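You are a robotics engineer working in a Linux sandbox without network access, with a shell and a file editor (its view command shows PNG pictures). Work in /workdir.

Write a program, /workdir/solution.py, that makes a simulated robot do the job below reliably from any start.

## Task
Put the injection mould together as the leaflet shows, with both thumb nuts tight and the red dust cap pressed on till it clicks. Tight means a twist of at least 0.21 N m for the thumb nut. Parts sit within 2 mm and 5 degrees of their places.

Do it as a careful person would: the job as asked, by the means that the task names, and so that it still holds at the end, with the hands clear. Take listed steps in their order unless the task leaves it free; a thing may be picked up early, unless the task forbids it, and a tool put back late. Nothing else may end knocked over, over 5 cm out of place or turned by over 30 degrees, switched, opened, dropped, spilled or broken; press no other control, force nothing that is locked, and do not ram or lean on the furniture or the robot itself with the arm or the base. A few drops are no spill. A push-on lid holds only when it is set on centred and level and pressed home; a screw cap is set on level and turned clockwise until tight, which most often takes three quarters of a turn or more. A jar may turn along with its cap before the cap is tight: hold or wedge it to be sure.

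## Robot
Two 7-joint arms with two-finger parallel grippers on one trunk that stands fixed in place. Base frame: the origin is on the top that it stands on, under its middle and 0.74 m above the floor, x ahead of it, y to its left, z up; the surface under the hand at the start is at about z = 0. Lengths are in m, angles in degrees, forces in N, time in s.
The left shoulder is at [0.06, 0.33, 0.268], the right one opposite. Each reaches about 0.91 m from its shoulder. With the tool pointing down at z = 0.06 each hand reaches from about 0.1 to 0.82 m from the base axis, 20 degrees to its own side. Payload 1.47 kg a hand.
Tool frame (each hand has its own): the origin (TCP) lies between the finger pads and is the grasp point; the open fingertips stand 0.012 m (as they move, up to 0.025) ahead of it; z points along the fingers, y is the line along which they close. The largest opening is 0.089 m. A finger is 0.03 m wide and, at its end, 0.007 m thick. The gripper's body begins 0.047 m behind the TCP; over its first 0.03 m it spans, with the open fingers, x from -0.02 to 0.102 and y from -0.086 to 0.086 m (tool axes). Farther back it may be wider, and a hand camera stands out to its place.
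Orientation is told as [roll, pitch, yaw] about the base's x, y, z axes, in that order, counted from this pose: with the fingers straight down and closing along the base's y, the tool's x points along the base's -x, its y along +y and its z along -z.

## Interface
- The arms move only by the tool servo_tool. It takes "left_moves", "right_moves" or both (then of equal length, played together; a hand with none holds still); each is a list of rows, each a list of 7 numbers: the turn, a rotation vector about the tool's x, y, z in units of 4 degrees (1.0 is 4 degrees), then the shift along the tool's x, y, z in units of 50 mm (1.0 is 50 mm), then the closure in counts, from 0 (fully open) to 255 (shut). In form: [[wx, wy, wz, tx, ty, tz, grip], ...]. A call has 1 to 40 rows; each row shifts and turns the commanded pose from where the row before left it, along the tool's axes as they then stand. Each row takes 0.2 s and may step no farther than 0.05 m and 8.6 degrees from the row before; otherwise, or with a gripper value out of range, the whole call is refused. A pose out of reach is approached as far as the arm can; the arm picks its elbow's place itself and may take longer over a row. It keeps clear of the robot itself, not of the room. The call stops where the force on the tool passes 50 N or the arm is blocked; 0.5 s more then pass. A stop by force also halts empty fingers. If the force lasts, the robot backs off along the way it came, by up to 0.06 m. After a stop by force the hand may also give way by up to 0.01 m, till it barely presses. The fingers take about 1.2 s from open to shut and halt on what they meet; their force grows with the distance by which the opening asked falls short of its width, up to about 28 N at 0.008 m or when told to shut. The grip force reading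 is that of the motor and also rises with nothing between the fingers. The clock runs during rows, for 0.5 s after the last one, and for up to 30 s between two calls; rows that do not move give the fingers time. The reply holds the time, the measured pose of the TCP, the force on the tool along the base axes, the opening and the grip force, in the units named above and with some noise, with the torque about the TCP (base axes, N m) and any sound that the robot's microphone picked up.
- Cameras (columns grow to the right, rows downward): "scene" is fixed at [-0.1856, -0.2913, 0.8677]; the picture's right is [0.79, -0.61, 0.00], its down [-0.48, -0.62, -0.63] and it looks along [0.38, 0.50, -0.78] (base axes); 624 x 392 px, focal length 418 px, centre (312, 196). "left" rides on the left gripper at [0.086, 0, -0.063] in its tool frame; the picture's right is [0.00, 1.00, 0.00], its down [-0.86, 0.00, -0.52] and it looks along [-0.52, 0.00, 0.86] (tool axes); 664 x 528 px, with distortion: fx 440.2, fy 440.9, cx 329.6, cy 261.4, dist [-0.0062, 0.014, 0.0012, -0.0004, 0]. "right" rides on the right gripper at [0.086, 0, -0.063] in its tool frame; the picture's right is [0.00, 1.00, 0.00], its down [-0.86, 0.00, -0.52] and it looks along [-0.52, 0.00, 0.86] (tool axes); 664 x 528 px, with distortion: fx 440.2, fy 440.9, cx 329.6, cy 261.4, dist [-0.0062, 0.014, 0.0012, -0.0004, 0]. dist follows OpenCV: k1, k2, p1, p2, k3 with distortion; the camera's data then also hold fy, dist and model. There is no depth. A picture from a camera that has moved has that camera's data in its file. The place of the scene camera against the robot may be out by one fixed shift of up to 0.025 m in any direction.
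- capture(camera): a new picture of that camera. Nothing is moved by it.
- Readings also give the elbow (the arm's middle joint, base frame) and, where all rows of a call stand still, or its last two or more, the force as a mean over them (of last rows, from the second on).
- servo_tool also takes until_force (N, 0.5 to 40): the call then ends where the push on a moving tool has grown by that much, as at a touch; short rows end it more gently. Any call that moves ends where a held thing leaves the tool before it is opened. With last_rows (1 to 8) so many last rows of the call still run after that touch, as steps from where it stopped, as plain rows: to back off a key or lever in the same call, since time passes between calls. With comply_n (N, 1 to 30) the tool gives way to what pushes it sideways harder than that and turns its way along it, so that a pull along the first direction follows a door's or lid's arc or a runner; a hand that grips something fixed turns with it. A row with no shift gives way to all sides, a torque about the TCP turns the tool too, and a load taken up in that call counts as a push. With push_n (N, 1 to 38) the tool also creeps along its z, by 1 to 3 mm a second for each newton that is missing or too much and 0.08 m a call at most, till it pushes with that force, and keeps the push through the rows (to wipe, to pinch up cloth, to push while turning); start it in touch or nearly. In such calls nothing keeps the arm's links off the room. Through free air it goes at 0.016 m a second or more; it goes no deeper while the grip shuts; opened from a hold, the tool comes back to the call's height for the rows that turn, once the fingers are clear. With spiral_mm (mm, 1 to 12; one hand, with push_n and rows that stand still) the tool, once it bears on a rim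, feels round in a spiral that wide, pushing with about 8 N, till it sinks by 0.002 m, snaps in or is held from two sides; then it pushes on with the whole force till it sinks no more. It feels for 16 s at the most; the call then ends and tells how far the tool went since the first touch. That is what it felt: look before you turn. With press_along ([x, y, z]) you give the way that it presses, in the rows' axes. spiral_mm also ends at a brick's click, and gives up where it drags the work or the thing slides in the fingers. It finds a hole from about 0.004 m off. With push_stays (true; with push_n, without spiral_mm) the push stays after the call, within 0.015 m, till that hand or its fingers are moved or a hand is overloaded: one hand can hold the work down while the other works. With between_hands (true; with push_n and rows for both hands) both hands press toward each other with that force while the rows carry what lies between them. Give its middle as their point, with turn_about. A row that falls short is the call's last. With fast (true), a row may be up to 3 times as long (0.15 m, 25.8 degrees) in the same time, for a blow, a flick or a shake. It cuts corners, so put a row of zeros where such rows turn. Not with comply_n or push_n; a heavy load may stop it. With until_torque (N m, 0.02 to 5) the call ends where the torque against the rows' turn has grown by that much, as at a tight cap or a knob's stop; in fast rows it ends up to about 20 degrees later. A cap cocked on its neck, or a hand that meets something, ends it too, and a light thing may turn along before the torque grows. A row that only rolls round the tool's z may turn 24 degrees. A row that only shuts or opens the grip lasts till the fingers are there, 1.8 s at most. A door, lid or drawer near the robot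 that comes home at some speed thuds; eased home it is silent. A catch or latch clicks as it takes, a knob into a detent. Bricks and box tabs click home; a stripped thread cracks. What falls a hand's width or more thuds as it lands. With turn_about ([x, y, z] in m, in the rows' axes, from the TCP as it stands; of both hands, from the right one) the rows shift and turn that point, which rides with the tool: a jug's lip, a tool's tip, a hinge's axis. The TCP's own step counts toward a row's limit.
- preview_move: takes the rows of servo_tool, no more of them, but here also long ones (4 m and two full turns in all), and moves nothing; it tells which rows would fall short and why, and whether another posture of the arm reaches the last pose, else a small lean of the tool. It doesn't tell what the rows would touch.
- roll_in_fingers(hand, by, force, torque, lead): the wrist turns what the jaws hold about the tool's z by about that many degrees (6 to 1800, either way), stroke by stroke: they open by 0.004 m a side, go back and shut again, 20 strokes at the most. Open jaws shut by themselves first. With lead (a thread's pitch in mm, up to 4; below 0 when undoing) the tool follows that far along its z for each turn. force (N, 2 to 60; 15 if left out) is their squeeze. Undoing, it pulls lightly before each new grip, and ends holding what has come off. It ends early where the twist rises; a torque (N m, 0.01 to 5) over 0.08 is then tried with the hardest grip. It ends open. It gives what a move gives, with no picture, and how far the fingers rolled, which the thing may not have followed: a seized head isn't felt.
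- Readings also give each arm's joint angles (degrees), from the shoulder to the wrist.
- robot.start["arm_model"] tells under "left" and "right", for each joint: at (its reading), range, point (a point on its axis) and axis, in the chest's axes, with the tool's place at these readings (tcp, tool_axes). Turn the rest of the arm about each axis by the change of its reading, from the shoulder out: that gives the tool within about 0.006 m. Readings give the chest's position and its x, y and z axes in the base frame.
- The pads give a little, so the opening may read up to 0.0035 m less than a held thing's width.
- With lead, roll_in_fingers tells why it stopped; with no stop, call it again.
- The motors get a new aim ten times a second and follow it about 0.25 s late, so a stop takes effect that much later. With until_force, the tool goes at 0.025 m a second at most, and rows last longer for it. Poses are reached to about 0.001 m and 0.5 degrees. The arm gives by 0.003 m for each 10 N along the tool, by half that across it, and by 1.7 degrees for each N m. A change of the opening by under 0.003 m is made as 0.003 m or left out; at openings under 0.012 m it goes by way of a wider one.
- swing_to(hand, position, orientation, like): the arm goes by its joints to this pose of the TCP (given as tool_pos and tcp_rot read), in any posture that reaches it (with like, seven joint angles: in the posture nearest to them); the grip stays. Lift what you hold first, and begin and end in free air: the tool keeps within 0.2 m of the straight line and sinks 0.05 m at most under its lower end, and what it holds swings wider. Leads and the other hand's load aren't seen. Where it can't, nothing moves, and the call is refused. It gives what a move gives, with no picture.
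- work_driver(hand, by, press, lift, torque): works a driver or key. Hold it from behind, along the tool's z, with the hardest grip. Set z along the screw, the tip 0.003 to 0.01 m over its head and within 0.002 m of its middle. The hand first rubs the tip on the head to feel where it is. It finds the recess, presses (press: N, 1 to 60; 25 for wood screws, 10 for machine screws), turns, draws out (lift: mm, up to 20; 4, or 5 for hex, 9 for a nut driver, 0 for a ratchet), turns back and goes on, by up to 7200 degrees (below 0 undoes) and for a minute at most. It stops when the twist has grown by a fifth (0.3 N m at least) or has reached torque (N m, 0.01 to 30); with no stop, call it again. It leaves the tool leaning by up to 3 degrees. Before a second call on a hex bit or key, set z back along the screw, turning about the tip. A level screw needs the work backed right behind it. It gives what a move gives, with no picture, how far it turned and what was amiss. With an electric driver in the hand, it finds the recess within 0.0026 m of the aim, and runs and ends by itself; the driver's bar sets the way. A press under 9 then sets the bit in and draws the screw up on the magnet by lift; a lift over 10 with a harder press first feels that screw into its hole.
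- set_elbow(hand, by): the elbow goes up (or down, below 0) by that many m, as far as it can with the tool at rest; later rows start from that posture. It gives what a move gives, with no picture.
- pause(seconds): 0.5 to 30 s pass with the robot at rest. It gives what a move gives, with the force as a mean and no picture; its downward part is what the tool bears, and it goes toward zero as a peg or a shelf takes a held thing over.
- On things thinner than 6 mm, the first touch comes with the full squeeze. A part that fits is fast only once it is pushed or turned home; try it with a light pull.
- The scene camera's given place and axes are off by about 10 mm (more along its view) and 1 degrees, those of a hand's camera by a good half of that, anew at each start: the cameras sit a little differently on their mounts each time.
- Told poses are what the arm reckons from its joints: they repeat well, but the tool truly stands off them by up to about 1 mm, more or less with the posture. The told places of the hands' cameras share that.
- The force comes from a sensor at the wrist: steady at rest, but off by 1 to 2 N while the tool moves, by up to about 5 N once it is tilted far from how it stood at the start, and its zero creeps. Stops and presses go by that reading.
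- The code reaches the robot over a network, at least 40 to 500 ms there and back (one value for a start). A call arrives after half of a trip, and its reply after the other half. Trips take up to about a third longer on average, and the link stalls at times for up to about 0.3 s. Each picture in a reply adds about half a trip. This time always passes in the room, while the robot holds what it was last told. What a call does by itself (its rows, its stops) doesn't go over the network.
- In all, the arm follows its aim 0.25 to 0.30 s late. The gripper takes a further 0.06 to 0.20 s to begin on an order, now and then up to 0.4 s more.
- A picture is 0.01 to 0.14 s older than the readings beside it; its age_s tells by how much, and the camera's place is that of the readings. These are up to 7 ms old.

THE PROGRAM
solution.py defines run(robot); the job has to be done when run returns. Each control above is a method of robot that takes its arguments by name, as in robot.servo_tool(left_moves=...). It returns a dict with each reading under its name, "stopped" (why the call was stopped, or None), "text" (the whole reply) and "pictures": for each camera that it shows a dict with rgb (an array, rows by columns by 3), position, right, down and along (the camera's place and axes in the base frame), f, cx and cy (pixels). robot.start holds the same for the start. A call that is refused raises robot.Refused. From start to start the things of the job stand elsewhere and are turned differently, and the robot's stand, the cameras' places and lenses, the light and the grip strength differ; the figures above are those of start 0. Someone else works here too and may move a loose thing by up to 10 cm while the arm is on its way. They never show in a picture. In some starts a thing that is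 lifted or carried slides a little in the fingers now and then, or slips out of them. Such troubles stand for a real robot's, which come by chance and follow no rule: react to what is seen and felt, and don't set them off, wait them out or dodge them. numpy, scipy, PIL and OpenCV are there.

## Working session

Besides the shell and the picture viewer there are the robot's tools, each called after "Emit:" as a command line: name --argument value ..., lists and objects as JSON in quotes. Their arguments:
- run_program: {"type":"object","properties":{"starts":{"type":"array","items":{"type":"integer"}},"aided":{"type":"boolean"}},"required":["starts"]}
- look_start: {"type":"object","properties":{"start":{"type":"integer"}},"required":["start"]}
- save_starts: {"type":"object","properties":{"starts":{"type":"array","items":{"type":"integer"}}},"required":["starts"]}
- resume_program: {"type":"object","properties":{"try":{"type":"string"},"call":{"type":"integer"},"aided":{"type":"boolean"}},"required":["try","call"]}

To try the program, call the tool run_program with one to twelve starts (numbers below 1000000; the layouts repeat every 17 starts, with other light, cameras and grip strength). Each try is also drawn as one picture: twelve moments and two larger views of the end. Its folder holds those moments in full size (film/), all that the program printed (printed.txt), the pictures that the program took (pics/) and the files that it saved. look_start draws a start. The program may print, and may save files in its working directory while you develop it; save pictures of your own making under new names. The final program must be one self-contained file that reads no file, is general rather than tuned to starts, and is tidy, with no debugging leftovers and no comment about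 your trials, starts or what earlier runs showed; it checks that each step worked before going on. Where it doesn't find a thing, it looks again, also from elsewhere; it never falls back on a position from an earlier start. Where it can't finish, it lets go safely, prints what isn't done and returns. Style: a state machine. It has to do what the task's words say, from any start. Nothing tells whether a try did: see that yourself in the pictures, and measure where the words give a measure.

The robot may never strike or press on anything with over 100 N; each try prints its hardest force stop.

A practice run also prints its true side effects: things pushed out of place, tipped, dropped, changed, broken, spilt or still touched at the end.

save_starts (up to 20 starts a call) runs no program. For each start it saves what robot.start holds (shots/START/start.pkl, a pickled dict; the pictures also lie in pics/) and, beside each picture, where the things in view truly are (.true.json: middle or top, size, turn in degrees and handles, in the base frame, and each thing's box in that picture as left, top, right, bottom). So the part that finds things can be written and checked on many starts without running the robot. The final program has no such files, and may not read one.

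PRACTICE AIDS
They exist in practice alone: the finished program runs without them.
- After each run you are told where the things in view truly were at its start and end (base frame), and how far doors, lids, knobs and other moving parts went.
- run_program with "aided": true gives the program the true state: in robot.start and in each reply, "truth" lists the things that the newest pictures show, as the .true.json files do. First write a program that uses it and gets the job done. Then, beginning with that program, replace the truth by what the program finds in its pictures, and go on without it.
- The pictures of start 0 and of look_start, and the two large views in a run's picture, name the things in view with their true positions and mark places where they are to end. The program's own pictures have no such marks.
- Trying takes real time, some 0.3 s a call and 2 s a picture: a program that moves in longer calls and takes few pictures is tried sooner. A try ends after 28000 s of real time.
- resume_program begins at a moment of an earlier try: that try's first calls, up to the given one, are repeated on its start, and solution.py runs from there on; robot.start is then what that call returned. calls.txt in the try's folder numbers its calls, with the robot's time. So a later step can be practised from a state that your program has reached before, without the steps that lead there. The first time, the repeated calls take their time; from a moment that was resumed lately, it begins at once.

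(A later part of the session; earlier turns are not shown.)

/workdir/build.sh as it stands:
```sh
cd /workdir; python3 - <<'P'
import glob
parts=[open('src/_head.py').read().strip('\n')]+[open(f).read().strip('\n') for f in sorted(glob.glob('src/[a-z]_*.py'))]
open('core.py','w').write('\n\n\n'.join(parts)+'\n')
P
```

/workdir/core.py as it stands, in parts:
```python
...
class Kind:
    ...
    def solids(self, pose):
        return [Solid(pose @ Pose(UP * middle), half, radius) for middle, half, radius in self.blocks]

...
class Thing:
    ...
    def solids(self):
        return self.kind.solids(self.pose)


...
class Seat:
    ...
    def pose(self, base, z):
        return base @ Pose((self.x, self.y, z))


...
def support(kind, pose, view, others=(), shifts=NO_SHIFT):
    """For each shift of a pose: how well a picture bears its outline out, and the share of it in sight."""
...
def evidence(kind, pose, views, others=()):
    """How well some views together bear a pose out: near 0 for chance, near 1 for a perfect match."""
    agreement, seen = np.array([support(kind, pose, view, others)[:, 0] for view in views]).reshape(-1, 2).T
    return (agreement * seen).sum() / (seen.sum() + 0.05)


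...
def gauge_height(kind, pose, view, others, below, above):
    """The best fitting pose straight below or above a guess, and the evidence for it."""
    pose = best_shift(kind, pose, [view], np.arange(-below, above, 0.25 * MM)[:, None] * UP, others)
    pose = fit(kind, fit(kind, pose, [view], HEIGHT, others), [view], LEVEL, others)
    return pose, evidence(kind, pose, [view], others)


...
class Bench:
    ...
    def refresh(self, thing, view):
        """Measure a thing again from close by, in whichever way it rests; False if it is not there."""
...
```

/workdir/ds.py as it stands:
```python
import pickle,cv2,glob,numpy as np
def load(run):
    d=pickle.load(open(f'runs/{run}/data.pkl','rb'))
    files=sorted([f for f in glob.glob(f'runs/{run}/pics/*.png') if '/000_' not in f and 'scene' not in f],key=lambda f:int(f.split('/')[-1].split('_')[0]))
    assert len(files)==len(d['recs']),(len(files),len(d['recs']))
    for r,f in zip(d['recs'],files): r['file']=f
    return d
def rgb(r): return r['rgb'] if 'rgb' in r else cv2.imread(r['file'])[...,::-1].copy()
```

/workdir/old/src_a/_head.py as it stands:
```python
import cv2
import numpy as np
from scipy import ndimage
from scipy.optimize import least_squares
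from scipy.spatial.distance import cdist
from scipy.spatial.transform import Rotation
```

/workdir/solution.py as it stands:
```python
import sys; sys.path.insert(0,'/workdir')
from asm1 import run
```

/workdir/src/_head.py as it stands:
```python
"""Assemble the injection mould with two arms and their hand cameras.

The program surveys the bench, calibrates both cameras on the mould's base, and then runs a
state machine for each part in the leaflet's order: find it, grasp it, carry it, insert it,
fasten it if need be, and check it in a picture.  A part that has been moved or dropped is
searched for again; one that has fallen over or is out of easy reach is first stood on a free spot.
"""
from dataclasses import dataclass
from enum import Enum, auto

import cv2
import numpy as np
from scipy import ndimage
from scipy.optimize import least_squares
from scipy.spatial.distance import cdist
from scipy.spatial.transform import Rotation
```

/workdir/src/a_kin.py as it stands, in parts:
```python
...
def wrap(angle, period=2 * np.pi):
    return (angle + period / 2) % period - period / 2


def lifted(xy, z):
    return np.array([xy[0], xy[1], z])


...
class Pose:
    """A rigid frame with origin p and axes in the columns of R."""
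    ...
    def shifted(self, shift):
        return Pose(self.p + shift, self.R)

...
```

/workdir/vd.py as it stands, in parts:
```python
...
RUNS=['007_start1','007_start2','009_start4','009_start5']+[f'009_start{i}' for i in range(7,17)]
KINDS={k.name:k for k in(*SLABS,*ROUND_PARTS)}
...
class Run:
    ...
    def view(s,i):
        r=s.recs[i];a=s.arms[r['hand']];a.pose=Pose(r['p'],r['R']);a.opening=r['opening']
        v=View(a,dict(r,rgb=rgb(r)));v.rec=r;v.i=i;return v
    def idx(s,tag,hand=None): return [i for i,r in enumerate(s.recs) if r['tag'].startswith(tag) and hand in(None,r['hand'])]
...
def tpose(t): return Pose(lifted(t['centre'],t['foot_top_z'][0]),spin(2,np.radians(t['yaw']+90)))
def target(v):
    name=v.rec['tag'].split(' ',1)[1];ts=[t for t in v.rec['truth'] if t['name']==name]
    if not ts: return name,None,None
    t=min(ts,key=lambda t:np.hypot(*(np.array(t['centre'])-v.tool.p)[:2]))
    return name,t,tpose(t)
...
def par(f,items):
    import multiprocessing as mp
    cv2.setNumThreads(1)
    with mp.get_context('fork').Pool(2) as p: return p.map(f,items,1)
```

View /workdir/runs/009_start10/film.png

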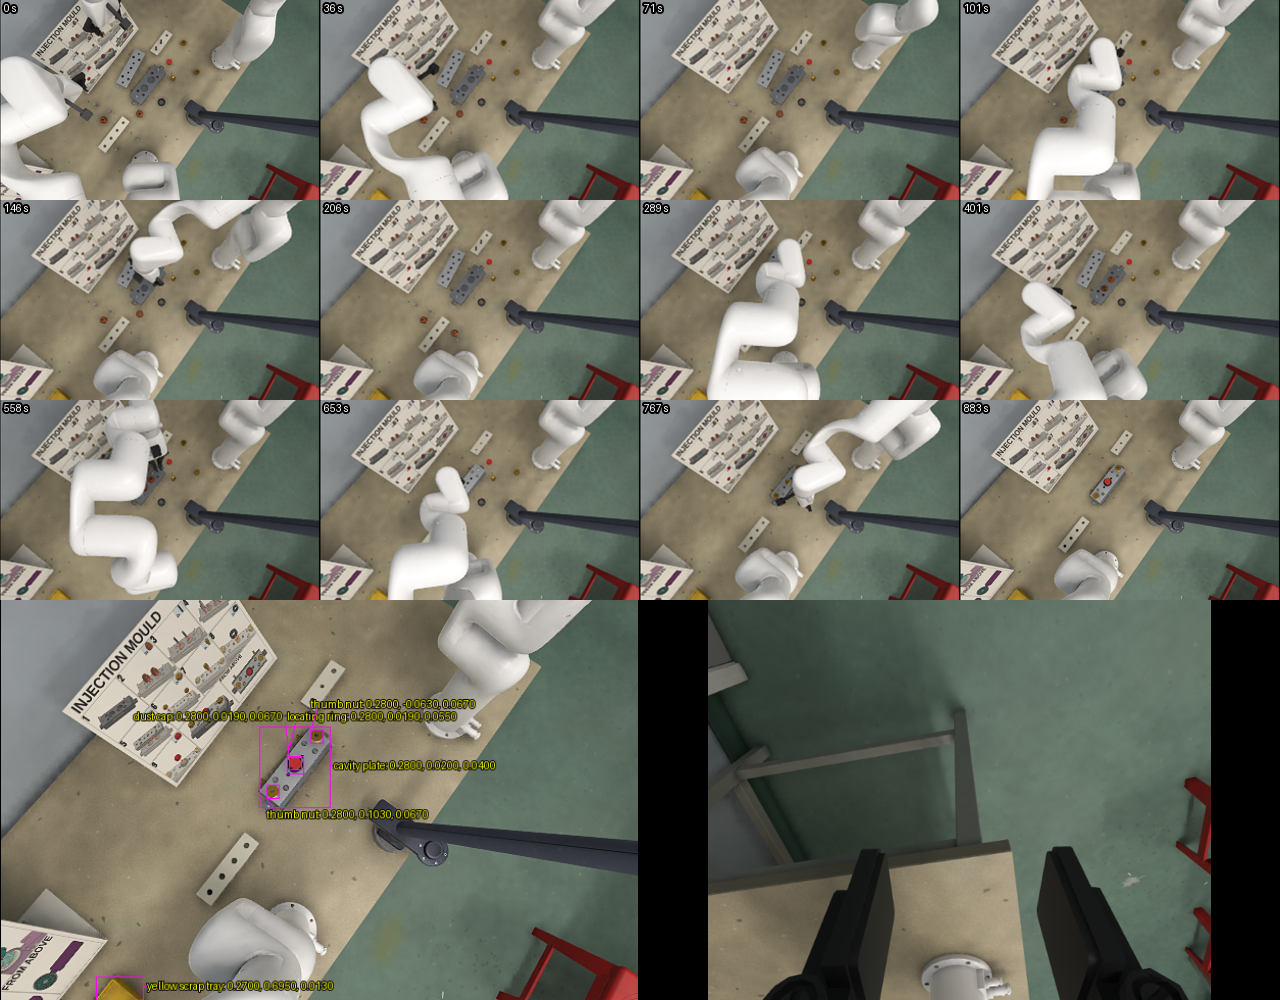

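```bash
cd /workdir && sh build.sh && cat > t24.py <<'E'
from vd import *
def bench_of(R,v):
    B=Bench();B.base=v.arm.base;B.backdrop=pickle.load(open(f'tmp/bench_{R.name}.pkl','rb'))['backdrop']
    for t in v.rec['truth']:
        if t['name'] in KINDS and t['tilt']<10:
            k=KINDS[t['name']];p=tpose(t);th=Thing(k,p);th.t=t
            (B.loose if p.p[2]<.007 else B.fitted).append(th)
    return B
def one(n):
    R=Run(n);out=[];rng=np.random.default_rng(1)
    for i in R.idx('hover'):
        v=R.view(i);name,t,tp=target(v)
        if t is None or t['tilt']>10: continue
        if np.linalg.norm((tp.p-v.tool.p)[:2])>.03: continue
        B=bench_of(R,v);th=[x for x in B.loose+B.fitted if x.t is t][0]
        th.pose=tp.shifted(lifted(rng.normal(size=2)*.002,0));t0=time.time()
        ok=B.refresh(th,v);e=(th.middle-t['centre'])*1e3
        ev=evidence(th.kind,th.pose,[v],B.solids(th))
        out.append((n,i,name,ok,e,np.degrees(th.pose.tilt),ev,time.time()-t0,np.degrees(wrap(th.pose.heading-tp.heading,np.pi))))
    return out
if __name__=='__main__':
    r=sum(par(one,RUNS),[])
    for k in KINDS:
        x=[a for a in r if a[2]==k]
        if x: print(k,len(x),'ok',sum(a[3] for a in x),'err rms',np.sqrt(np.mean([a[4]**2 for a in x],0)),'max',np.abs([a[4] for a in x]).max(0),'ev min %.2f med %.2f'%(min(a[6] for a in x),np.median([a[6] for a in x])),'t %.1f'%np.mean([a[7] for a in x]))
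    for a in r:
        if not a[3] or a[5]>10 or np.abs(a[4]).max()>1.6 or (a[2]=='cavity plate' and abs(a[8])>.7): print(a)
E
time python3 t24.py
```

```text
cavity plate 14 ok 14 err rms [0.39 0.5  0.  ] max [0.74 0.94 0.  ] ev min 0.89 med 0.92 t 0.2
dust cap 14 ok 14 err rms [0.69 0.52 0.25] max [1.47 1.02 0.25] ev min 0.87 med 0.92 t 0.3
core insert 31 ok 31 err rms [0.55 0.48 0.  ] max [1.5 1.1 0. ] ev min 0.72 med 0.79 t 0.4
sprue bush 14 ok 14 err rms [0.51 0.55 0.  ] max [1.07 1.08 0.  ] ev min 0.86 med 0.89 t 0.3
thumb nut 34 ok 34 err rms [0.6  0.58 0.  ] max [1.14 1.41 0.  ] ev min 0.80 med 0.89 t 0.6
locating ring 15 ok 15 err rms [0.46 0.43 0.  ] max [1.01 1.   0.  ] ev min 0.87 med 0.91 t 0.5
core pin 28 ok 28 err rms [0.46 8.01 0.  ] max [ 0.91 42.25  0.  ] ev min 0.68 med 0.72 t 0.5
guide pillar 56 ok 56 err rms [0.47 0.51 0.  ] max [1.08 1.24 0.  ] ev min 0.45 med 0.72 t 0.6
('009_start8', 42, 'core pin', np.True_, array([ -0.1 , -42.25,   0.  ]), np.float64(0.0), np.float64(0.7602389056611291), 0.9828522205352783, np.float64(-1.0000000000000013))
real	1m2.463s
user	1m40.926s
sys	0m0.499s
```

```bash
cd /workdir && cat > t25.py <<'E'
from vd import *
from t24 import bench_of
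TAG=sys.argv[1]
def one(n):
    R=Run(n);out=[];rng=np.random.default_rng(1)
    for i in R.idx(TAG):
        v=R.view(i);name,t,tp=target(v)
        if t is None or t['tilt']>10: continue
        if np.linalg.norm((tp.p-v.tool.p)[:2])>.03: continue
        B=bench_of(R,v);th=[x for x in B.loose+B.fitted if x.t is t][0]
        k=th.kind;tp=Pose(np.array(t['centre'])-k.middle,tp.R)
        g=tp.shifted(lifted(rng.normal(size=2)*.0003,rng.uniform(-.002,.008)));t0=time.time()
        p,ev=gauge_height(k,g,v,B.solids(th),.012,.004);e=(p.p-tp.p)*1e3
        out.append((n,i,name,True,v.tool.R.T@e,0,ev,time.time()-t0,support(k,tp,v,B.solids(th))[1,0]))
    return out
if __name__=='__main__':
    r=sum(par(one,RUNS),[])
    for k in KINDS:
        x=[a for a in r if a[2]==k]
        if x: print(k,len(x),'err mean',np.mean([a[4] for a in x],0),'sd',np.std([a[4] for a in x],0),'max',np.abs([a[4] for a in x]).max(0),'ev min %.2f med %.2f'%(min(a[6] for a in x),np.median([a[6] for a in x])),'t %.1f seen %.2f'%(np.mean([a[7] for a in x]),np.mean([a[8] for a in x])))
    for a in r:
        if np.abs(a[4]).max()>2: print(a[:3],a[4],a[6])
E
for t in near gripped pushed placed; do echo $t; python3 t25.py $t; done
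```

```text
near
cavity plate 14 err mean [-0.42 -0.5   0.72] sd [0.24 0.23 1.03] max [0.63 0.81 3.11] ev min 0.25 med 0.43 t 0.1 seen 0.47
dust cap 14 err mean [ 0.05  0.19 -0.07] sd [0.13 0.39 0.47] max [0.41 0.99 0.85] ev min 0.71 med 0.81 t 0.0 seen 0.82
core insert 28 err mean [ 0.16 -0.09 -0.19] sd [0.13 0.22 0.66] max [0.31 0.57 1.83] ev min 0.49 med 0.72 t 0.1 seen 0.67
sprue bush 14 err mean [0.47 0.   0.03] sd [0.38 0.34 0.73] max [0.83 0.65 1.29] ev min 0.59 med 0.69 t 0.0 seen 0.79
thumb nut 27 err mean [ 0.18 -0.08 -0.11] sd [0.32 0.4  0.57] max [0.73 1.15 1.36] ev min 0.55 med 0.68 t 0.0 seen 0.79
locating ring 14 err mean [-0.13  0.15  0.09] sd [0.22 0.37 0.85] max [0.48 1.01 2.65] ev min 0.67 med 0.80 t 0.0 seen 0.85
core pin 28 err mean [-0.05 -0.1   0.25] sd [0.21 0.45 0.66] max [0.91 0.96 1.65] ev min 0.40 med 0.63 t 0.1 seen 0.58
guide pillar 55 err mean [ 0.07  0.01 -0.09] sd [0.23 0.41 0.57] max [0.64 0.95 2.06] ev min 0.45 med 0.61 t 0.0 seen 0.61
('009_start4', 93, 'cavity plate') [-0.63 -0.64  2.62] 0.2994455988670697
('009_start12', 77, 'guide pillar') [-0.02  0.64  2.06] 0.605070549685746
('009_start12', 93, 'cavity plate') [-0.48 -0.72  3.11] 0.26738164765232225
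('009_start12', 127, 'locating ring') [-0.08  0.26  2.65] 0.8147691535555519
gripped
cavity plate 14 err mean [ 0.14  0.15 -0.36] sd [0.6  0.65 1.94] max [0.91 1.01 4.65] ev min 0.20 med 0.58 t 0.1 seen 0.47
dust cap 14 err mean [-0.03 -0.02 -0.31] sd [0.22 0.5  0.61] max [0.62 0.96 1.1 ] ev min 0.59 med 0.84 t 0.0 seen 0.83
core insert 28 err mean [-0.04 -0.18 -0.13] sd [0.23 0.31 0.47] max [0.42 0.76 1.17] ev min 0.70 med 0.75 t 0.1 seen 0.67
sprue bush 14 err mean [0.1  0.08 0.3 ] sd [0.28 0.4  0.73] max [0.58 0.65 1.58] ev min 0.50 med 0.73 t 0.0 seen 0.76
thumb nut 30 err mean [ 0.17 -0.05 -0.18] sd [0.29 0.32 0.48] max [0.75 0.93 1.51] ev min 0.61 med 0.69 t 0.1 seen 0.79
locating ring 15 err mean [-0.07  0.12  0.01] sd [0.24 0.61 0.58] max [0.52 1.48 1.28] ev min 0.68 med 0.83 t 0.1 seen 0.85
core pin 28 err mean [-0.04  0.01  0.33] sd [0.17 0.26 0.57] max [0.52 0.55 1.44] ev min 0.29 med 0.57 t 0.0 seen 0.34
guide pillar 56 err mean [ 0.05 -0.02 -0.16] sd [0.22 0.35 0.52] max [0.54 0.85 1.34] ev min 0.43 med 0.56 t 0.0 seen 0.59
('009_start10', 94, 'cavity plate') [-0.4  -0.85 -3.06] 0.28852347453422256
('009_start12', 90, 'cavity plate') [-0.73 -0.74  4.65] 0.198096873412171
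('009_start14', 84, 'cavity plate') [ 0.75  0.76 -3.38] 0.28219099597316255
('009_start15', 92, 'cavity plate') [ 0.74  0.35 -2.22] 0.5203961461462758
pushed
cavity plate 14 err mean [-0.48 -0.62 -0.21] sd [0.16 0.27 2.11] max [0.81 0.84 3.61] ev min 0.27 med 0.38 t 0.1 seen 0.36
dust cap 14 err mean [ 0.07  0.17 -0.21] sd [0.12 0.4  0.37] max [0.32 0.8  0.96] ev min 0.67 med 0.80 t 0.0 seen 0.83
core insert 28 err mean [ 0.18 -0.03 -0.26] sd [0.17 0.29 0.35] max [0.36 0.86 1.03] ev min 0.46 med 0.64 t 0.0 seen 0.55
sprue bush 14 err mean [ 0.53  0.17 -0.32] sd [0.3  0.29 0.56] max [0.9  0.61 1.22] ev min 0.54 med 0.70 t 0.0 seen 0.53
thumb nut 27 err mean [ 0.19 -0.06  0.38] sd [0.39 0.36 0.57] max [0.88 0.88 1.87] ev min 0.58 med 0.66 t 0.0 seen 0.78
locating ring 14 err mean [ 0.01  0.16 -0.33] sd [0.26 0.44 0.61] max [0.58 0.7  1.66] ev min 0.48 med 0.72 t 0.1 seen 0.63
core pin 28 err mean [ 0.12  0.05 -0.04] sd [0.16 0.41 0.9 ] max [0.61 1.18 3.73] ev min 0.22 med 0.44 t 0.0 seen 0.26
guide pillar 55 err mean [ 0.09  0.14 -0.94] sd [0.62 0.42 2.34] max [4.   1.09 8.16] ev min 0.15 med 0.42 t 0.0 seen 0.37
('009_start4', 70, 'guide pillar') [ 4.   -0.82  8.16] 0.15085645964015143
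('009_start4', 78, 'guide pillar') [ 0.09  0.03 -4.15] 0.24388613412767898
('009_start4', 86, 'guide pillar') [-0.52  0.7  -3.  ] 0.1647111107938129
('009_start5', 78, 'guide pillar') [ 0.02 -0.28 -6.96] 0.21920933812999033
('009_start7', 94, 'cavity plate') [-0.48 -0.49  3.41] 0.2814127586343979
('009_start8', 80, 'guide pillar') [-0.72  0.5  -2.16] 0.23669974725767923
('009_start8', 96, 'cavity plate') [-0.45 -0.7  -3.61] 0.3414203136427738
('009_start9', 86, 'guide pillar') [ 0.36 -0.13 -6.46] 0.2632636121505349
('009_start10', 98, 'cavity plate') [-0.58 -0.81 -2.85] 0.2968381325487643
('009_start11', 86, 'guide pillar') [ 0.41 -0.19 -4.55] 0.3878297167711741
('009_start12', 46, 'core pin') [ 0.21 -0.12 -3.73] 0.25990265120314693
('009_start12', 94, 'cavity plate') [-0.63 -0.73  3.2 ] 0.2905614565514644
('009_start13', 86, 'guide pillar') [ 0.47  0.06 -6.36] 0.2912371314754862
('009_start14', 76, 'guide pillar') [-0.11  0.07 -4.18] 0.2617567198730764
('009_start15', 80, 'guide pillar') [-0.04  0.25 -7.79] 0.40116592730655093
('009_start16', 94, 'cavity plate') [-0.54 -0.78 -3.45] 0.2856927262274768
placed
cavity plate 14 err mean [-0.27 -0.21 -0.76] sd [0.37 0.47 2.09] max [0.91 1.08 4.31] ev min 0.31 med 0.78 t 0.1 seen 0.73
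dust cap 14 err mean [0.05 0.18 0.17] sd [0.11 0.43 0.66] max [0.22 0.96 1.16] ev min 0.83 med 0.90 t 0.0 seen 1.00
core insert 28 err mean [ 0.15 -0.03 -0.31] sd [0.22 0.32 0.69] max [0.51 0.76 1.72] ev min 0.65 med 0.73 t 0.1 seen 0.79
sprue bush 14 err mean [ 0.42  0.36 -0.79] sd [0.36 0.23 1.19] max [0.78 0.75 2.51] ev min 0.83 med 0.87 t 0.0 seen 0.75
thumb nut 27 err mean [ 0.25 -0.08  0.5 ] sd [0.41 0.44 0.68] max [0.76 0.85 2.24] ev min 0.73 med 0.81 t 0.1 seen 1.00
locating ring 14 err mean [-0.1   0.17  0.04] sd [0.24 0.48 1.32] max [0.5  0.98 2.74] ev min 0.82 med 0.87 t 0.0 seen 0.87
core pin 28 err mean [0.04 0.06 0.41] sd [0.18 0.44 0.84] max [0.47 1.02 2.43] ev min 0.57 med 0.71 t 0.0 seen 0.47
guide pillar 55 err mean [ 0.08 -0.02 -0.04] sd [0.21 0.37 0.6 ] max [0.56 0.91 1.4 ] ev min 0.54 med 0.68 t 0.0 seen 0.68
('007_start2', 47, 'core pin') [-0.37 -0.42  2.43] 0.6692493619711964
('007_start2', 95, 'cavity plate') [ 0.01 -0.62 -4.31] 0.4938162072105976
('007_start2', 113, 'thumb nut') [-0.7  -0.74  2.24] 0.8414715945658989
('007_start2', 121, 'sprue bush') [ 0.48  0.3  -2.51] 0.8407237412289101
('009_start7', 95, 'cavity plate') [ 0.26 -0.71 -4.17] 0.3923251065934979
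('009_start8', 97, 'cavity plate') [-0.01 -0.06 -3.28] 0.5442590004951567
('009_start9', 124, 'locating ring') [ 0.39 -0.34 -2.13] 0.8238533198930357
('009_start10', 99, 'cavity plate') [-0.56 -0.78  2.96] 0.31315788179386944
('009_start12', 47, 'core pin') [0.1  0.45 2.22] 0.7714271647883658
('009_start12', 129, 'locating ring') [0.01 0.07 2.74] 0.8816787947934791
('009_start15', 97, 'cavity plate') [ 0.2  -0.25 -3.05] 0.5163424356083117
```

```bash
cd /workdir && for r in runs/007* runs/009*; do grep -A12 -E "^== .*, (-?[1-9][0-9]*)\)" $r/log.txt $r/printed.txt 2>/dev/null | grep -E "==.*, (-?[1-9][0-9]*)\)|!!" | sed "s/^runs.//" | cut -c1-170; done; echo; grep -h "!!" runs/009*/log.txt | cut -c1-150 | sort | uniq -c | sort -rn | head -70
```

```text
009_start10/log.txt:== 115 core insert left (330, 26) 1.26 [187. 244.   0.] gap 16
009_start10/log.txt:== 308 guide pillar left (0, 26) 1.26 [205. 349.   0.] gap 27
009_start10/log.txt:== 338 guide pillar left (315, 31) 1.46 [156. 256.   0.] gap 39
009_start11/log.txt:== 380 thumb nut left (120, 12) 1.44 [  38. -208.    0.] gap 91
009_start11/log.txt-!! swing left [-62.7 -10.5  -4.9 138.5   9.3  52.3  44.7] [ -4.8  17.4 -15.4 -14.9   6.6  -8.4  65.8] stopped (left hand): the held thing left the too
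009_start11/log.txt-!! carry stopped (left hand): the held thing left the tool; the commanded pose is now the measured one
009_start11/log.txt-!! LOST : [[1.0, 0.0, 0.0], [0.0, 1.0, 0.0], [0.0, 0.0, 1.0]]
009_start11/log.txt-!! MOVED thumb nut [44. 26.  0.] 16.0 0 [0.0, 0.018]
009_start12/log.txt:== 254 guide pillar left (15, 12) 0.69 [275. 397.   0.] gap 34
009_start12/log.txt:== 426 thumb nut right (330, 31) 1.48 [ 166. -405.    0.] gap 79
009_start12/log.txt-!! MOVED thumb nut [28. 84.  0.] 0.0 0 [0.0, 0.018]
009_start12/log.txt:== 439 thumb nut right (0, 31) 1.48 [ 194. -321.    0.] gap 40
009_start13/log.txt:== 421 thumb nut right (0, 26) 1.27 [ 223. -328.    0.] gap 34
009_start13/log.txt-!! LOST : [[1.0, 0.0, 0.0], [0.0, 1.0, 0.0], [0.0, 0.0, 1.0]]
009_start13/log.txt-!! MOVED thumb nut [-80. -58.   0.] 16.0 0 [0.0, 0.018]
009_start13/log.txt:== 438 thumb nut right (330, 31) 2.56 [ 143. -386.    0.] gap 77
009_start14/log.txt:== 157 core pin right (285, 31) 1.43 [ 102. -439.    5.] gap 15
009_start14/log.txt:== 193 core pin right (270, 26) 1.24 [  79. -477.    5.] gap 23
009_start14/log.txt:== 418 thumb nut right (300, 12) 0.73 [ 185. -507.    0.] gap 27
009_start15/log.txt:== 402 thumb nut right (300, 12) 0.73 [ 167. -554.    0.] gap 66
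009_start15/log.txt:== 464 sprue bush right (30, 26) 1.26 [ 200. -268.    0.] gap 8
009_start16/log.txt:== 213 guide pillar right (285, 20) 2.05 [ 93. 233.   0.] gap 115
009_start16/log.txt:== 481 locating ring right (0, 31) 1.62 [ 176. -322.    0.] gap 9
009_start16/log.txt-!! lift stopped in row 3 (right hand): the held thing left the tool; the commanded pose is now the measured one
009_start16/log.txt-!! LOST : [[1.0, 0.0, 0.0], [0.0, 1.0, 0.0], [0.0, 0.0, 1.0]]
009_start16/log.txt-!! MOVED locating ring [-7. -7.  0.] 1.0 0 [0.0, 0.01]
009_start16/log.txt:== 497 locating ring right (0, 31) 1.80 [ 169. -329.    0.] gap 9
009_start4/log.txt:== 254 guide pillar left (15, 26) 1.25 [210. 355.   0.] gap 19
009_start4/log.txt:== 319 guide pillar left (60, 12) 0.69 [176. 543.   0.] gap 60
009_start5/log.txt:== 224 guide pillar left (330, 26) 1.41 [168. 249.   0.] gap 51
009_start7/log.txt:== 283 guide pillar right (0, 31) 1.63 [327. -10.   0.] gap 6
009_start8/log.txt:== 297 guide pillar left (30, 12) 0.70 [236. 460.   0.] gap 41
009_start8/log.txt:== 332 guide pillar left (30, 26) 1.24 [187. 409.   0.] gap 37
009_start8/log.txt:== 519 dust cap right (30, 31) 1.72 [ 151. -263.    0.] gap 9
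009_start9/log.txt:== 155 core pin right (345, 26) 1.24 [ 211. -351.    5.] gap 21
009_start9/log.txt:== 190 core pin right (330, 26) 1.23 [ 193. -391.    5.] gap 23
009_start9/log.txt:== 503 dust cap right (330, 31) 2.87 [ 223. -413.    0.] gap -0

      7 !! LOST : [[1.0, 0.0, 0.0], [0.0, 1.0, 0.0], [0.0, 0.0, 1.0]]
      1 !! swing right [ 52.1 -15.2  -0.  146.5  -0.   48.7 -37.9] [-52.5  -1.    1.1   0.9   0.1  -0.1 139.8] stopped (right hand): the held thing left the t
      1 !! swing left [-62.7 -10.5  -4.9 138.5   9.3  52.3  44.7] [ -4.8  17.4 -15.4 -14.9   6.6  -8.4  65.8] stopped (left hand): the held thing left the too
      1 !! lift stopped in row 4 (right hand): the held thing left the tool; the commanded pose is now the measured one
      1 !! lift stopped in row 3 (right hand): the held thing left the tool; the commanded pose is now the measured one
      1 !! carry stopped (right hand): the held thing left the tool; the commanded pose is now the measured one
      1 !! carry stopped (left hand): the held thing left the tool; the commanded pose is now the measured one
      1 !! NO PLACE
      1 !! MOVED thumb nut [44. 26.  0.] 16.0 0 [0.0, 0.018]
      1 !! MOVED thumb nut [28. 84.  0.] 0.0 0 [0.0, 0.018]
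      1 !! MOVED thumb nut [1. 2. 0.] -11.0 0 [0.0, 0.018]
      1 !! MOVED thumb nut [-99.  -3.   0.] -14.0 0 [0.0, 0.018]
      1 !! MOVED thumb nut [-80. -58.   0.] 16.0 0 [0.0, 0.018]
      1 !! MOVED thumb nut [-112.   78.    4.] -22.0 90 [-0.005, 0.031]
      1 !! MOVED locating ring [-7. -7.  0.] 1.0 0 [0.0, 0.01]
      1 !! MOVED dust cap [-99. -53.   0.] 30.0 0 [0.0, 0.013]
      1 !! MOVED core insert [-45.  72.   0.] -1.0 0 [0.0, 0.032]
      1 !! MOVED core insert [-36.  86.   0.] -5.0 0 [0.0, 0.032]
      1 !! MOVED core insert [ 35. -36.   0.] 8.0 0 [0.0, 0.032]
      1 !! LYING {'name': 'thumb nut', 'centre': [0.285, -0.353, 0.013], 'size': [0.028, 0.028, 0.018], 'yaw': 27.0, 'tilt': 90, 'foot_top_z': [-0.005, 0.031]
```

```bash
cd /workdir && python3 - <<'E'
from vd import *
for n in RUNS:
    d=pickle.load(open(f'tmp/bench_{n}.pkl','rb'))
    print(n,d['base'].p[:2]*1e3,' '.join(f"{k.split()[1][:4]}({p.p[0]*1e3:.0f},{p.p[1]*1e3:.0f})" for k,p in d['loose']))
E
```

```text
007_start1 [279.54 119.82] plat(411,170) bloc(260,404) bloc(299,-84) cap(448,-96) inse(161,572) inse(415,338) bush(102,-11) nut(164,-203) nut(161,61) ring(350,-200) pin(328,-45) pin(302,-81) pill(210,194) pill(360,434) pill(361,524) pill(353,372)
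007_start2 [280.53 219.36] plat(420,241) bloc(260,505) bloc(310,-77) cap(98,111) inse(201,370) inse(426,449) bush(181,188) nut(413,-195) nut(449,-26) ring(278,36) pin(338,-37) pin(312,-74) pill(100,546) pill(196,563) pill(315,488) pill(349,474)
009_start4 [279.89 119.98] plat(395,38) bloc(259,405) bloc(281,-185) cap(174,8) inse(403,284) inse(443,473) bush(91,-150) nut(347,-136) nut(191,137) ring(419,-185) pin(276,-137) pin(280,-181) pill(175,543) pill(116,115) pill(209,355) pill(324,276)
009_start5 [280.12  19.73] plat(389,-63) bloc(261,305) bloc(151,-123) cap(274,-252) inse(184,93) inse(119,135) bush(266,-187) nut(454,-365) nut(400,-243) ring(433,173) pin(149,-75) pin(151,-119) pill(143,45) pill(277,451) pill(169,249) pill(393,272)
009_start7 [279.79  19.32] plat(413,50) bloc(260,305) bloc(323,-166) cap(433,-353) inse(324,137) inse(429,208) bush(108,-11) nut(369,-448) nut(233,-124) ring(331,-289) pin(346,-123) pin(325,-162) pill(405,376) pill(133,36) pill(327,-10) pill(406,317)
009_start8 [280.3   19.62] plat(344,-214) bloc(260,305) bloc(259,-259) cap(151,-264) inse(172,90) inse(350,378) bush(459,-369) nut(387,-370) nut(376,-68) ring(190,24) pin(259,-255) pin(258,-211) pill(186,409) pill(235,460) pill(215,180) pill(406,306)
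009_start9 [ 280.21 -130.52] plat(158,-150) bloc(261,155) bloc(190,-395) cap(321,-361) inse(374,26) inse(429,212) bush(372,-238) nut(396,-432) nut(387,-497) ring(553,-368) pin(210,-352) pin(191,-391) pill(460,76) pill(438,-147) pill(321,39)
009_start10 [279.91  19.84] plat(398,4) bloc(261,305) bloc(360,-198) cap(269,-142) inse(223,158) inse(343,285) bush(197,-77) nut(269,-267) nut(125,-180) ring(175,48) pin(359,-150) pin(360,-193) pill(205,349) pill(156,256) pill(418,250) pill(345,234)
009_start11 [229.38  69.83] plat(349,-93) bloc(210,355) bloc(187,-184) cap(337,-241) inse(154,50) inse(295,258) bush(362,-346) nut(357,-305) nut(39,-208) ring(422,-273) pin(187,-180) pin(192,-137) pill(453,300) pill(371,138) pill(414,310) pill(286,154)
009_start12 [280.4  -29.21] plat(392,-49) bloc(260,255) bloc(383,-260) cap(185,-178) inse(170,-24) inse(375,126) bush(458,-202) nut(166,-406) nut(198,-117) ring(382,-419) pin(382,-256) pin(369,-213) pill(209,179) pill(275,397) pill(430,157) pill(369,254)
009_start13 [280.14  70.79] plat(394,143) bloc(260,355) bloc(196,-130) cap(339,-98) inse(177,47) inse(480,348) bush(329,-169) nut(406,-62) nut(224,-328) ring(316,-357) pin(165,-92) pin(193,-127) pill(400,389) pill(123,-25) pill(474,221) pill(421,270)
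009_start14 [ 230.53 -230.02] plat(350,-294) bloc(211,55) bloc(78,-481) cap(334,-631) inse(159,-77) inse(287,29) bush(161,-580) nut(270,-572) nut(284,-504) ring(427,-409) pin(102,-440) pin(80,-478) pill(298,116) pill(314,-154) pill(286,199) pill(403,-74)
009_start15 [ 280.61 -180.1 ] plat(407,-255) bloc(261,104) bloc(337,-492) cap(477,-570) inse(356,126) inse(323,-16) bush(201,-268) nut(167,-554) nut(285,-618) ring(185,-179) pin(337,-488) pill(-73,-356) pill(102,137) pill(428,222) pill(230,-52)
009_start16 [280.07 -30.17] plat(372,-8) bloc(259,256) bloc(287,-291) cap(471,-195) inse(337,312) inse(454,224) bush(433,-281) nut(377,-155) nut(204,-142) ring(177,-323) pin(284,-243) pin(286,-287) pill(92,234) pill(304,192) pill(456,155) pill(264,122)
```

```bash
cd /workdir && cat expA.py | head -80; for r in 004_start6 005_start16 006_start6 003_start0; do echo == $r; grep -n -i -A3 "roll" runs/$r/printed.txt runs/$r/log.txt 2>/dev/null | cut -c1-330 | head -40; done
```

```text
from dev import *
import os
def run(robot):
    s=int(os.getcwd().split('start')[-1]);sys.stdout=open('log.txt','w',buffering=1)
    d=Dev(robot);d.walls=[Solid(Pose([0.75,0,0]),[0.3,2,0.25]),Solid(Pose([1.62,0,0]),[1,3,3])]
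    for h in('left','right'): d.park(h)
    {3:A,6:B,5:C}[s](d)
def trysw(d,h,q):
    try: d.arms[h].swing(q);return 'ok dev %s'%np.degrees(d.arms[h].q-q)
    except d.robot.Refused as e: return 'REF '+str(e)[:40]
def A(d):
    h='right';a=d.arms[h];S=SHOULDER[h]
    for az in(-20,45):
      e=np.array([np.cos(np.radians(az)),np.sin(np.radians(az)),0])
      for rel in(0,60,-60,110,-110):
        R=tool_axes(np.radians(az+rel));P=lambda r,z=0.15:Pose(lifted(S+e*r,z),R)
        d.goto(h,P(0.3))
        qs,c=d.reach(h,[P(0.19),P(0.15),P(0.12),P(0.12,0.09),P(0.12,0.04)])
        if qs is None: print(az,rel,'none');continue
        print(az,rel,'from',np.degrees(a.q),'to',np.degrees(qs[0]),'clr',robot_clearance(h,qs,d.arms['left'].q)*1e3)
        r=trysw(d,h,qs[0]);print('   direct',r)
        if r[0]=='R':
            path=plan_swing(h,a.q,qs[0],d.arms['left'].q,d.walls,np.zeros((0,4)))
            for w in path: print('     leg',np.degrees(w),trysw(d,h,w))
            if np.abs(a.q-qs[0]).max()>0.5: continue
        for r in(0.15,0.135,0.12,0.11,0.10):
            ok=a.can_follow(P(r));t=d.robot.last['text'][:150]
            ok2=a.can_follow(P(r),P(r,0.025));t2=d.robot.last['text'][:230]
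            print('   r',r,ok,ok2,'' if ok2 else t2)
        a.move(P(0.125),P(0.125,0.09));print('   in',a.stopped,(a.pose.p-a.aim.p)*1e3,np.degrees(a.q),robot_clearance(h,a.q[None],d.arms['left'].q)*1e3)
        a.move(P(0.125),P(0.19));print('   out',a.stopped,(a.pose.p-a.aim.p)*1e3,np.degrees(a.q))
        qs,c=d.reach(h,[P(0.3)]);print('   back',trysw(d,h,qs[0]))
def B(d):
    h='right';a=d.arms[h];R=tool_axes(np.pi/2);p=np.array([0.28,-0.05,0.14])
    d.goto(h,Pose(p,R));np.set_printoptions(precision=2)
    def log(t):
        e0=(a.pose.p-a.aim.p)*1e3;a.note(d.robot.pause(seconds=0.5));print(t,'cmd',(a.aim.p-p)*1e3,'err',e0,(a.pose.p-a.aim.p)*1e3,np.degrees(a.q))
    for ax in(0,1):
        for k in list(range(0,8))+list(range(8,-3,-1)):
            a.move(Pose(p+np.eye(3)[ax]*k*0.0003,R));log('step')
    for rep in range(3):
        for z in(0,-10,-20,-25,-30,-35,-40,-20):
            a.move(Pose(p+UP*z*MM+[0.004*rep,0,0],R),step=0.005);log('z')
def C(d):
    h='right';a=d.arms[h];R=tool_axes(np.pi/2);np.set_printoptions(precision=2);rng=np.random.default_rng(1)
    for rep in range(10):
        p=np.array([0.28,rng.uniform(-0.2,0.2),0.13]);d.goto(h,Pose(p+UP*0.06,R));fix=np.zeros(3)
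        out=[]
        for z in(20,8,4,2,0,-4):
            a.move(Pose(p+UP*z*MM+fix,R),rest=2);e=a.pose.p-p-UP*z*MM;out.append(e[:2]*1e3);fix[:2]-=e[:2]*(0.7 if rep%2 else 0)
        print(rep%2,*out)
== 004_start6
== 005_start16
== 006_start6
runs/006_start6/printed.txt:278:fingers rolled: 1200.0
runs/006_start6/printed.txt-279-strokes: 7
runs/006_start6/printed.txt-280-[{'name': 'thumb nut', 'centre': [0.28, 0.003, 0.063], 'size': [0.028, 0.028, 0.018], 'yaw': -98.0, 'tilt': 0, 'foot_top_z': [0.054, 0.072]}, {'name': 'thumb nut', 'centre': [0.358, -0.505, 0.009], 'size': [0.028, 0.028, 0.018], 'yaw': -103.0, 'tilt': 0, 'foot_top_z': [0.0, 0.018]}]
runs/006_start6/printed.txt-281-time_s: 876.8
--
runs/006_start6/printed.txt:302:fingers rolled: 900.0
runs/006_start6/printed.txt-303-strokes: 6
runs/006_start6/printed.txt-304-[{'name': 'thumb nut', 'centre': [0.28, 0.003, 0.06], 'size': [0.028, 0.028, 0.018], 'yaw': 82.0, 'tilt': 0, 'foot_top_z': [0.051, 0.069]}, {'name': 'thumb nut', 'centre': [0.358, -0.505, 0.009], 'size': [0.028, 0.028, 0.018], 'yaw': -103.0, 'tilt': 0, 'foot_top_z': [0.0, 0.018]}]
runs/006_start6/printed.txt-305-time_s: 924.7
--
runs/006_start6/printed.txt:326:fingers rolled: 402.0
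runs/006_start6/printed.txt-327-strokes: 5
runs/006_start6/printed.txt-328-stopped: the twist at the wrist rose to the torque asked for
runs/006_start6/printed.txt-329-[{'name': 'thumb nut', 'centre': [0.28, 0.003, 0.059], 'size': [0.028, 0.028, 0.018], 'yaw': 53.0, 'tilt': 0, 'foot_top_z': [0.05, 0.068]}, {'name': 'thumb nut', 'centre': [0.358, -0.505, 0.009], 'size': [0.028, 0.028, 0.018], 'yaw': -103.0, 'tilt': 0, 'foot_top_z': [0.0, 0.018]}]
--
runs/006_start6/printed.txt:358:fingers rolled: 970.0
runs/006_start6/printed.txt-359-strokes: 6
runs/006_start6/printed.txt-360-[{'name': 'thumb nut', 'centre': [0.28, 0.003, 0.059], 'size': [0.028, 0.028, 0.018], 'yaw': 53.0, 'tilt': 0, 'foot_top_z': [0.05, 0.068]}, {'name': 'thumb nut', 'centre': [0.28, -0.163, 0.063], 'size': [0.028, 0.028, 0.018], 'yaw': 177.0, 'tilt': 0, 'foot_top_z': [0.054, 0.072]}]
runs/006_start6/printed.txt-361-time_s: 1102.4
--
runs/006_start6/printed.txt:382:fingers rolled: 900.0
runs/006_start6/printed.txt-383-strokes: 6
runs/006_start6/printed.txt-384-[{'name': 'thumb nut', 'centre': [0.28, 0.003, 0.059], 'size': [0.028, 0.028, 0.018], 'yaw': 53.0, 'tilt': 0, 'foot_top_z': [0.05, 0.068]}, {'name': 'thumb nut', 'centre': [0.28, -0.163, 0.06], 'size': [0.028, 0.028, 0.018], 'yaw': -3.0, 'tilt': 0, 'foot_top_z': [0.051, 0.069]}]
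runs/006_start6/printed.txt-385-time_s: 1140.1
--
runs/006_start6/printed.txt:406:fingers rolled: 300.0
runs/006_start6/printed.txt-407-strokes: 4
runs/006_start6/printed.txt-408-stopped: the twist at the wrist rose to the torque asked for
runs/006_start6/printed.txt-409-[{'name': 'thumb nut', 'centre': [0.28, 0.003, 0.059], 'size': [0.028, 0.028, 0.018], 'yaw': 53.0, 'tilt': 0, 'foot_top_z': [0.05, 0.068]}, {'name': 'thumb nut', 'centre': [0.28, -0.163, 0.059], 'size': [0.028, 0.028, 0.018], 'yaw': 57.0, 'tilt': 0, 'foot_top_z': [0.05, 0.068]}]
== 003_start0
```

```bash
cd /workdir && python3 - <<'E'
from vd import *
# when do loose things move, and were they the target?
for n in RUNS:
    d=load(n);known=[]
    for i,r in enumerate(d['recs']):
        for t in r['truth'] or []:
            if t['foot_top_z'][0]>.006 or t['name'] not in KINDS: continue
            c=np.array(t['centre'][:2])
            if not any(k[0]==t['name'] and np.linalg.norm(k[1]-c)<.006 for k in known):
                known.append((t['name'],c))
                if i>22: print(n,i,r['tag'],'| new',t['name'],c*1e3,'tool',r['p']*1e3,'prev',d['recs'][i-1]['tag'])
E
```

```text
007_start2 97 close thumb nut | new thumb nut [ 351. -168.] tool [ 413.6 -195.    89.9] prev hover thumb nut
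009_start8 25 close core insert | new core insert [127. 161.] tool [172.3  88.6  89.9] prev hover core insert
009_start9 100 over thumb nut | new dust cap [ 223. -413.] tool [ 414.2 -327.6  149.9] prev lifted thumb nut
009_start10 26 gripped core insert | new core insert [187. 244.] tool [223.  157.4  44.4] prev close core insert
009_start11 100 over thumb nut | new thumb nut [  82. -182.] tool [ 103.  -171.8  156.9] prev lifted thumb nut
009_start12 105 close thumb nut | new thumb nut [ 194. -321.] tool [ 172.2 -409.    90.2] prev hover thumb nut
009_start13 106 gripped thumb nut | new thumb nut [ 143. -386.] tool [ 227.9 -327.8   33.3] prev close thumb nut
009_start14 100 gripped thumb nut | new thumb nut [ 185. -507.] tool [ 283.7 -504.2   29.3] prev close thumb nut
009_start15 25 close core insert | new core insert [357. -53.] tool [321.9 -17.   89.8] prev hover core insert
009_start16 123 lifted locating ring | new locating ring [ 169. -329.] tool [ 182.4 -321.9   78.5] prev gripped locating ring
```

```bash
cd /workdir && sed -n 240,332p runs/006_start6/printed.txt | cut -c1-220; grep -n "roll" runs/006_start6/calls.txt | cut -c1-250; grep -n -B12 -A12 "roll" runs/006_start6/solution.py asm0.py | cut -c1-220 | head -70
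```

```text
right_tool_pos: [0.2809, -0.0792, 0.0587]
right_tcp_rot: [0.0, -0.2, 90.0]
right_contact_force: [-1.2, -1.9, 5.5]
right_mean force: [-1.8, -2.3, 6.66]
right_moment: [0.04, -0.01, 0.02]
right_opening: 0.0579
right_grip_force: 27.6
right_joint angles: [46.2, -6.1, 2.5, 156.5, 0.8, 29.4, 138.0]
right_elbow: [0.073, -0.3131, 0.565]
right joints allow a turn about the too
[(array([ 1.,  1., 40.]), [0.03, 0.05], 0)]
== 448 thumb nut left 20 0.26 [ 231. -209.    0.]
  dev right [-63.7  -1.7   0.8 112.8   0.4  68.9  34.3] [ 8.5  0.1 -8.5  0.  -0.2 -0.1  0. ] None
 down None [ 0.  -0.3  0.2]
 grip 28.2 [0.3 0.4 0.1] 28.2
 lifted [ 0.1  0.1 -0.8] [-2.  3. -1.]
 touch stopped in row 4 (left hand): the force on the tool changed by as much as was asked; the commanded pose now lies on the row's line, as far along as the tool got foot [-0.1 83.2 65.6] [ 0.4  0.5 -0.2]
time_s: 814.2
left_tool_pos: [0.2788, 0.0034, 0.0922]
left_tcp_rot: [-0.1, 0.4, -30.3]
left_contact_force: [0.1, -0.2, -0.5]
left_mean force: [0.17, 0.08, -0.37]
left_moment: [0.03, 0.03, 0.0]
left_opening: 0.0422
left_grip_force: 0.1
left_joint angles: [36.7, -1.2, 19.4, 143.2, 1.1, 38.3, -155.1]
left_elbow: [0.085, 0.2899, 0.5621]
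right_tool_pos: [-0.0282, -0.8273, 0.2947]
right_tcp_rot: [-0.1, 0.1, 80.0]
right_contact_force: [-0.5, -0.5, -0.2]
right_mean force: [-0.43, -0.42, -0.27]
right_moment: [0.07, -0.08, 0.01]
right_opening: 0.0701
right_grip_force: 0.1
right_joint angles: [-97.1, 4.9, -3.1, 100.1, 0.4, 74.8, -0.4]
right_elbow: [0.048, -0.4061, 0.5549]
chest position: [0.0, 0.0001, 0.268]
chest axes: [[1.0, 0.0, 0.0], [0.0, 1.0, 0.0], [0.0, 0.0, 1.0]]
fingers rolled: 1200.0
strokes: 7
[{'name': 'thumb nut', 'centre': [0.28, 0.003, 0.063], 'size': [0.028, 0.028, 0.018], 'yaw': -98.0, 'tilt': 0, 'foot_top_z': [0.054, 0.072]}, {'name': 'thumb nut', 'centre': [0.358, -0.505, 0.009], 'size': [0.028, 0.028,
time_s: 876.8
left_tool_pos: [0.2798, 0.0029, 0.0888]
left_tcp_rot: [0.5, 0.4, -30.6]
left_contact_force: [0.2, 0.3, -0.5]
left_mean force: [-0.01, 0.15, -0.61]
left_moment: [-0.05, 0.04, 0.0]
left_opening: 0.039
left_grip_force: 0.1
left_joint angles: [30.7, -0.4, 25.5, 142.9, -0.3, 38.0, -154.2]
left_elbow: [0.088, 0.2871, 0.5609]
right_tool_pos: [-0.0282, -0.8273, 0.2947]
right_tcp_rot: [-0.1, 0.1, 80.0]
right_contact_force: [-0.6, -0.4, -0.4]
right_mean force: [-0.46, -0.34, -0.38]
right_moment: [0.05, -0.09, 0.0]
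right_opening: 0.0701
right_grip_force: 0.1
right_joint angles: [-97.1, 4.9, -3.2, 100.1, 0.4, 74.8, -0.4]
right_elbow: [0.048, -0.4061, 0.5549]
chest position: [0.0, 0.0001, 0.268]
chest axes: [[1.0, 0.0, 0.0], [0.0, 1.0, 0.0], [0.0, 0.0, 1.0]]
fingers rolled: 900.0
strokes: 6
[{'name': 'thumb nut', 'centre': [0.28, 0.003, 0.06], 'size': [0.028, 0.028, 0.018], 'yaw': 82.0, 'tilt': 0, 'foot_top_z': [0.051, 0.069]}, {'name': 'thumb nut', 'centre': [0.358, -0.505, 0.009], 'size': [0.028, 0.028, 0
time_s: 924.7
left_tool_pos: [0.2792, 0.003, 0.0874]
left_tcp_rot: [-0.5, -0.6, 164.5]
left_contact_force: [0.1, 0.3, -0.5]
left_mean force: [0.21, -0.03, -0.46]
left_moment: [-0.05, 0.03, -0.01]
left_opening: 0.039
left_grip_force: 0.0
left_joint angles: [29.2, -0.1, 27.0, 142.9, 0.1, 38.0, 40.5]
left_elbow: [0.0891, 0.287, 0.5611]
right_tool_pos: [-0.0282, -0.8273, 0.2947]
right_tcp_rot: [-0.1, 0.1, 80.0]
right_contact_force: [-0.6, -0.2, -0.3]
right_mean force: [-0.44, -0.29, -0.32]
right_moment: [0.02, -0.09, 0.0]
right_opening: 0.0701
right_grip_force: 0.0
right_joint angles: [-97.1, 4.9, -3.2, 100.1, 0.4, 74.8, -0.4]
right_elbow: [0.048, -0.4061, 0.5549]
chest position: [0.0, 0.0001, 0.268]
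chest axes: [[1.0, 0.0, 0.0], [0.0, 1.0, 0.0], [0.0, 0.0, 1.0]]
fingers rolled: 402.0
strokes: 5
stopped: the twist at the wrist rose to the torque asked for
[{'name': 'thumb nut', 'centre': [0.28, 0.003, 0.059], 'size': [0.028, 0.028, 0.018], 'yaw': 53.0, 'tilt': 0, 'foot_top_z': [0.05, 0.068]}, {'name': 'thumb nut', 'centre': [0.358, -0.505, 0.009], 'size': [0.028, 0.028, 0
[(array([ 0., 83., 59.]), [0.05, 0.068], 0), (array([  78., -425.,    9.]), [0.0, 0.018], 0)]
== 505 thumb nut right 80 0.24 [ 358. -505.    0.]
  dev left [100.   5.   0. 100.   0.  75.   0.] [-6.4  0.2  6.9 -0.3 -0.6  0.3  0.4] None
489:489 814.2 s roll_in_fingers
492:492 876.8 s roll_in_fingers
495:495 924.7 s roll_in_fingers
532:532 1039.6 s roll_in_fingers
535:535 1102.4 s roll_in_fingers
538:538 1140.1 s roll_in_fingers
asm0.py-42-                d.park(o)
asm0.py-43-            tgt=d.base+np.array(seat)*MM
asm0.py-44-            best=[]
asm0.py-45-            for hd in(90,270):
asm0.py-46-                ps=[Pose([*tgt[:2],z],tool_axes(np.radians(hd))) for z in(0.16,tgt[2]+up+0.008,tgt[2]+up-0.045)]
asm0.py-47-                qs,c=d.reach(h,ps)
asm0.py-48-                if qs is not None: best.append((c,qs,ps))
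asm0.py-49-            c,qs,ps=min(best,key=lambda b:b[0]);d.go(h,qs[0]);d.snap(h,'over '+name)
asm0.py-50-            a.move(ps[1]);d.snap(h,'near '+name);f0=a.force
asm0.py-51-            a.move(ps[2],until_force=5,step=0.005);print(' touch',a.stopped,'foot',(a.pose.p-UP*up-d.base)*1e3,a.force-f0);d.snap(h,'touch '+name)
asm0.py-52-            if name=='thumb nut':
asm0.py-53-                for j in range(4):
asm0.py:54:                    r=d.robot.roll_in_fingers(hand=h,by=1800,force=20,torque=0.3,lead=1.25);a.note(r);print(r['text'][:900])
asm0.py:55:                    d.snap(h,'rolled '+name);print([t for t in d.robot.truth if t['name']==name])
asm0.py-56-                    if 'twist' in r['text'] or r['stopped']: break
asm0.py-57-                a.aim=a.pose
asm0.py-58-            else:
asm0.py-59-                a.move(a.aim,rest=10,push_n=30 if name=='dust cap' else 12);print(' push',a.stopped,'foot',(a.pose.p-UP*up-d.base)*1e3,a.force-f0,a.text[:700]);a.aim=Pose(a.pose.p,a.aim.R)
asm0.py-60-            a.grip(w*MM+0.012);d.snap(h,'released '+name);a.move(ps[1].raised(0.03));d.snap(h,'placed '+name);a.move(ps[0])
asm0.py-61-            print([(np.round((t['centre']-d.base)*1e3),t['foot_top_z'],t['tilt']) for t in d.robot.truth if t['name']==name])
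asm0.py-62-    for hd in (0,90,180,270): 
asm0.py-63-        if d.goto(h,Pose(d.base+UP*0.17,tool_axes(np.radians(hd)))): d.snap(h,'final')
asm0.py-64-    d.park(h)
```

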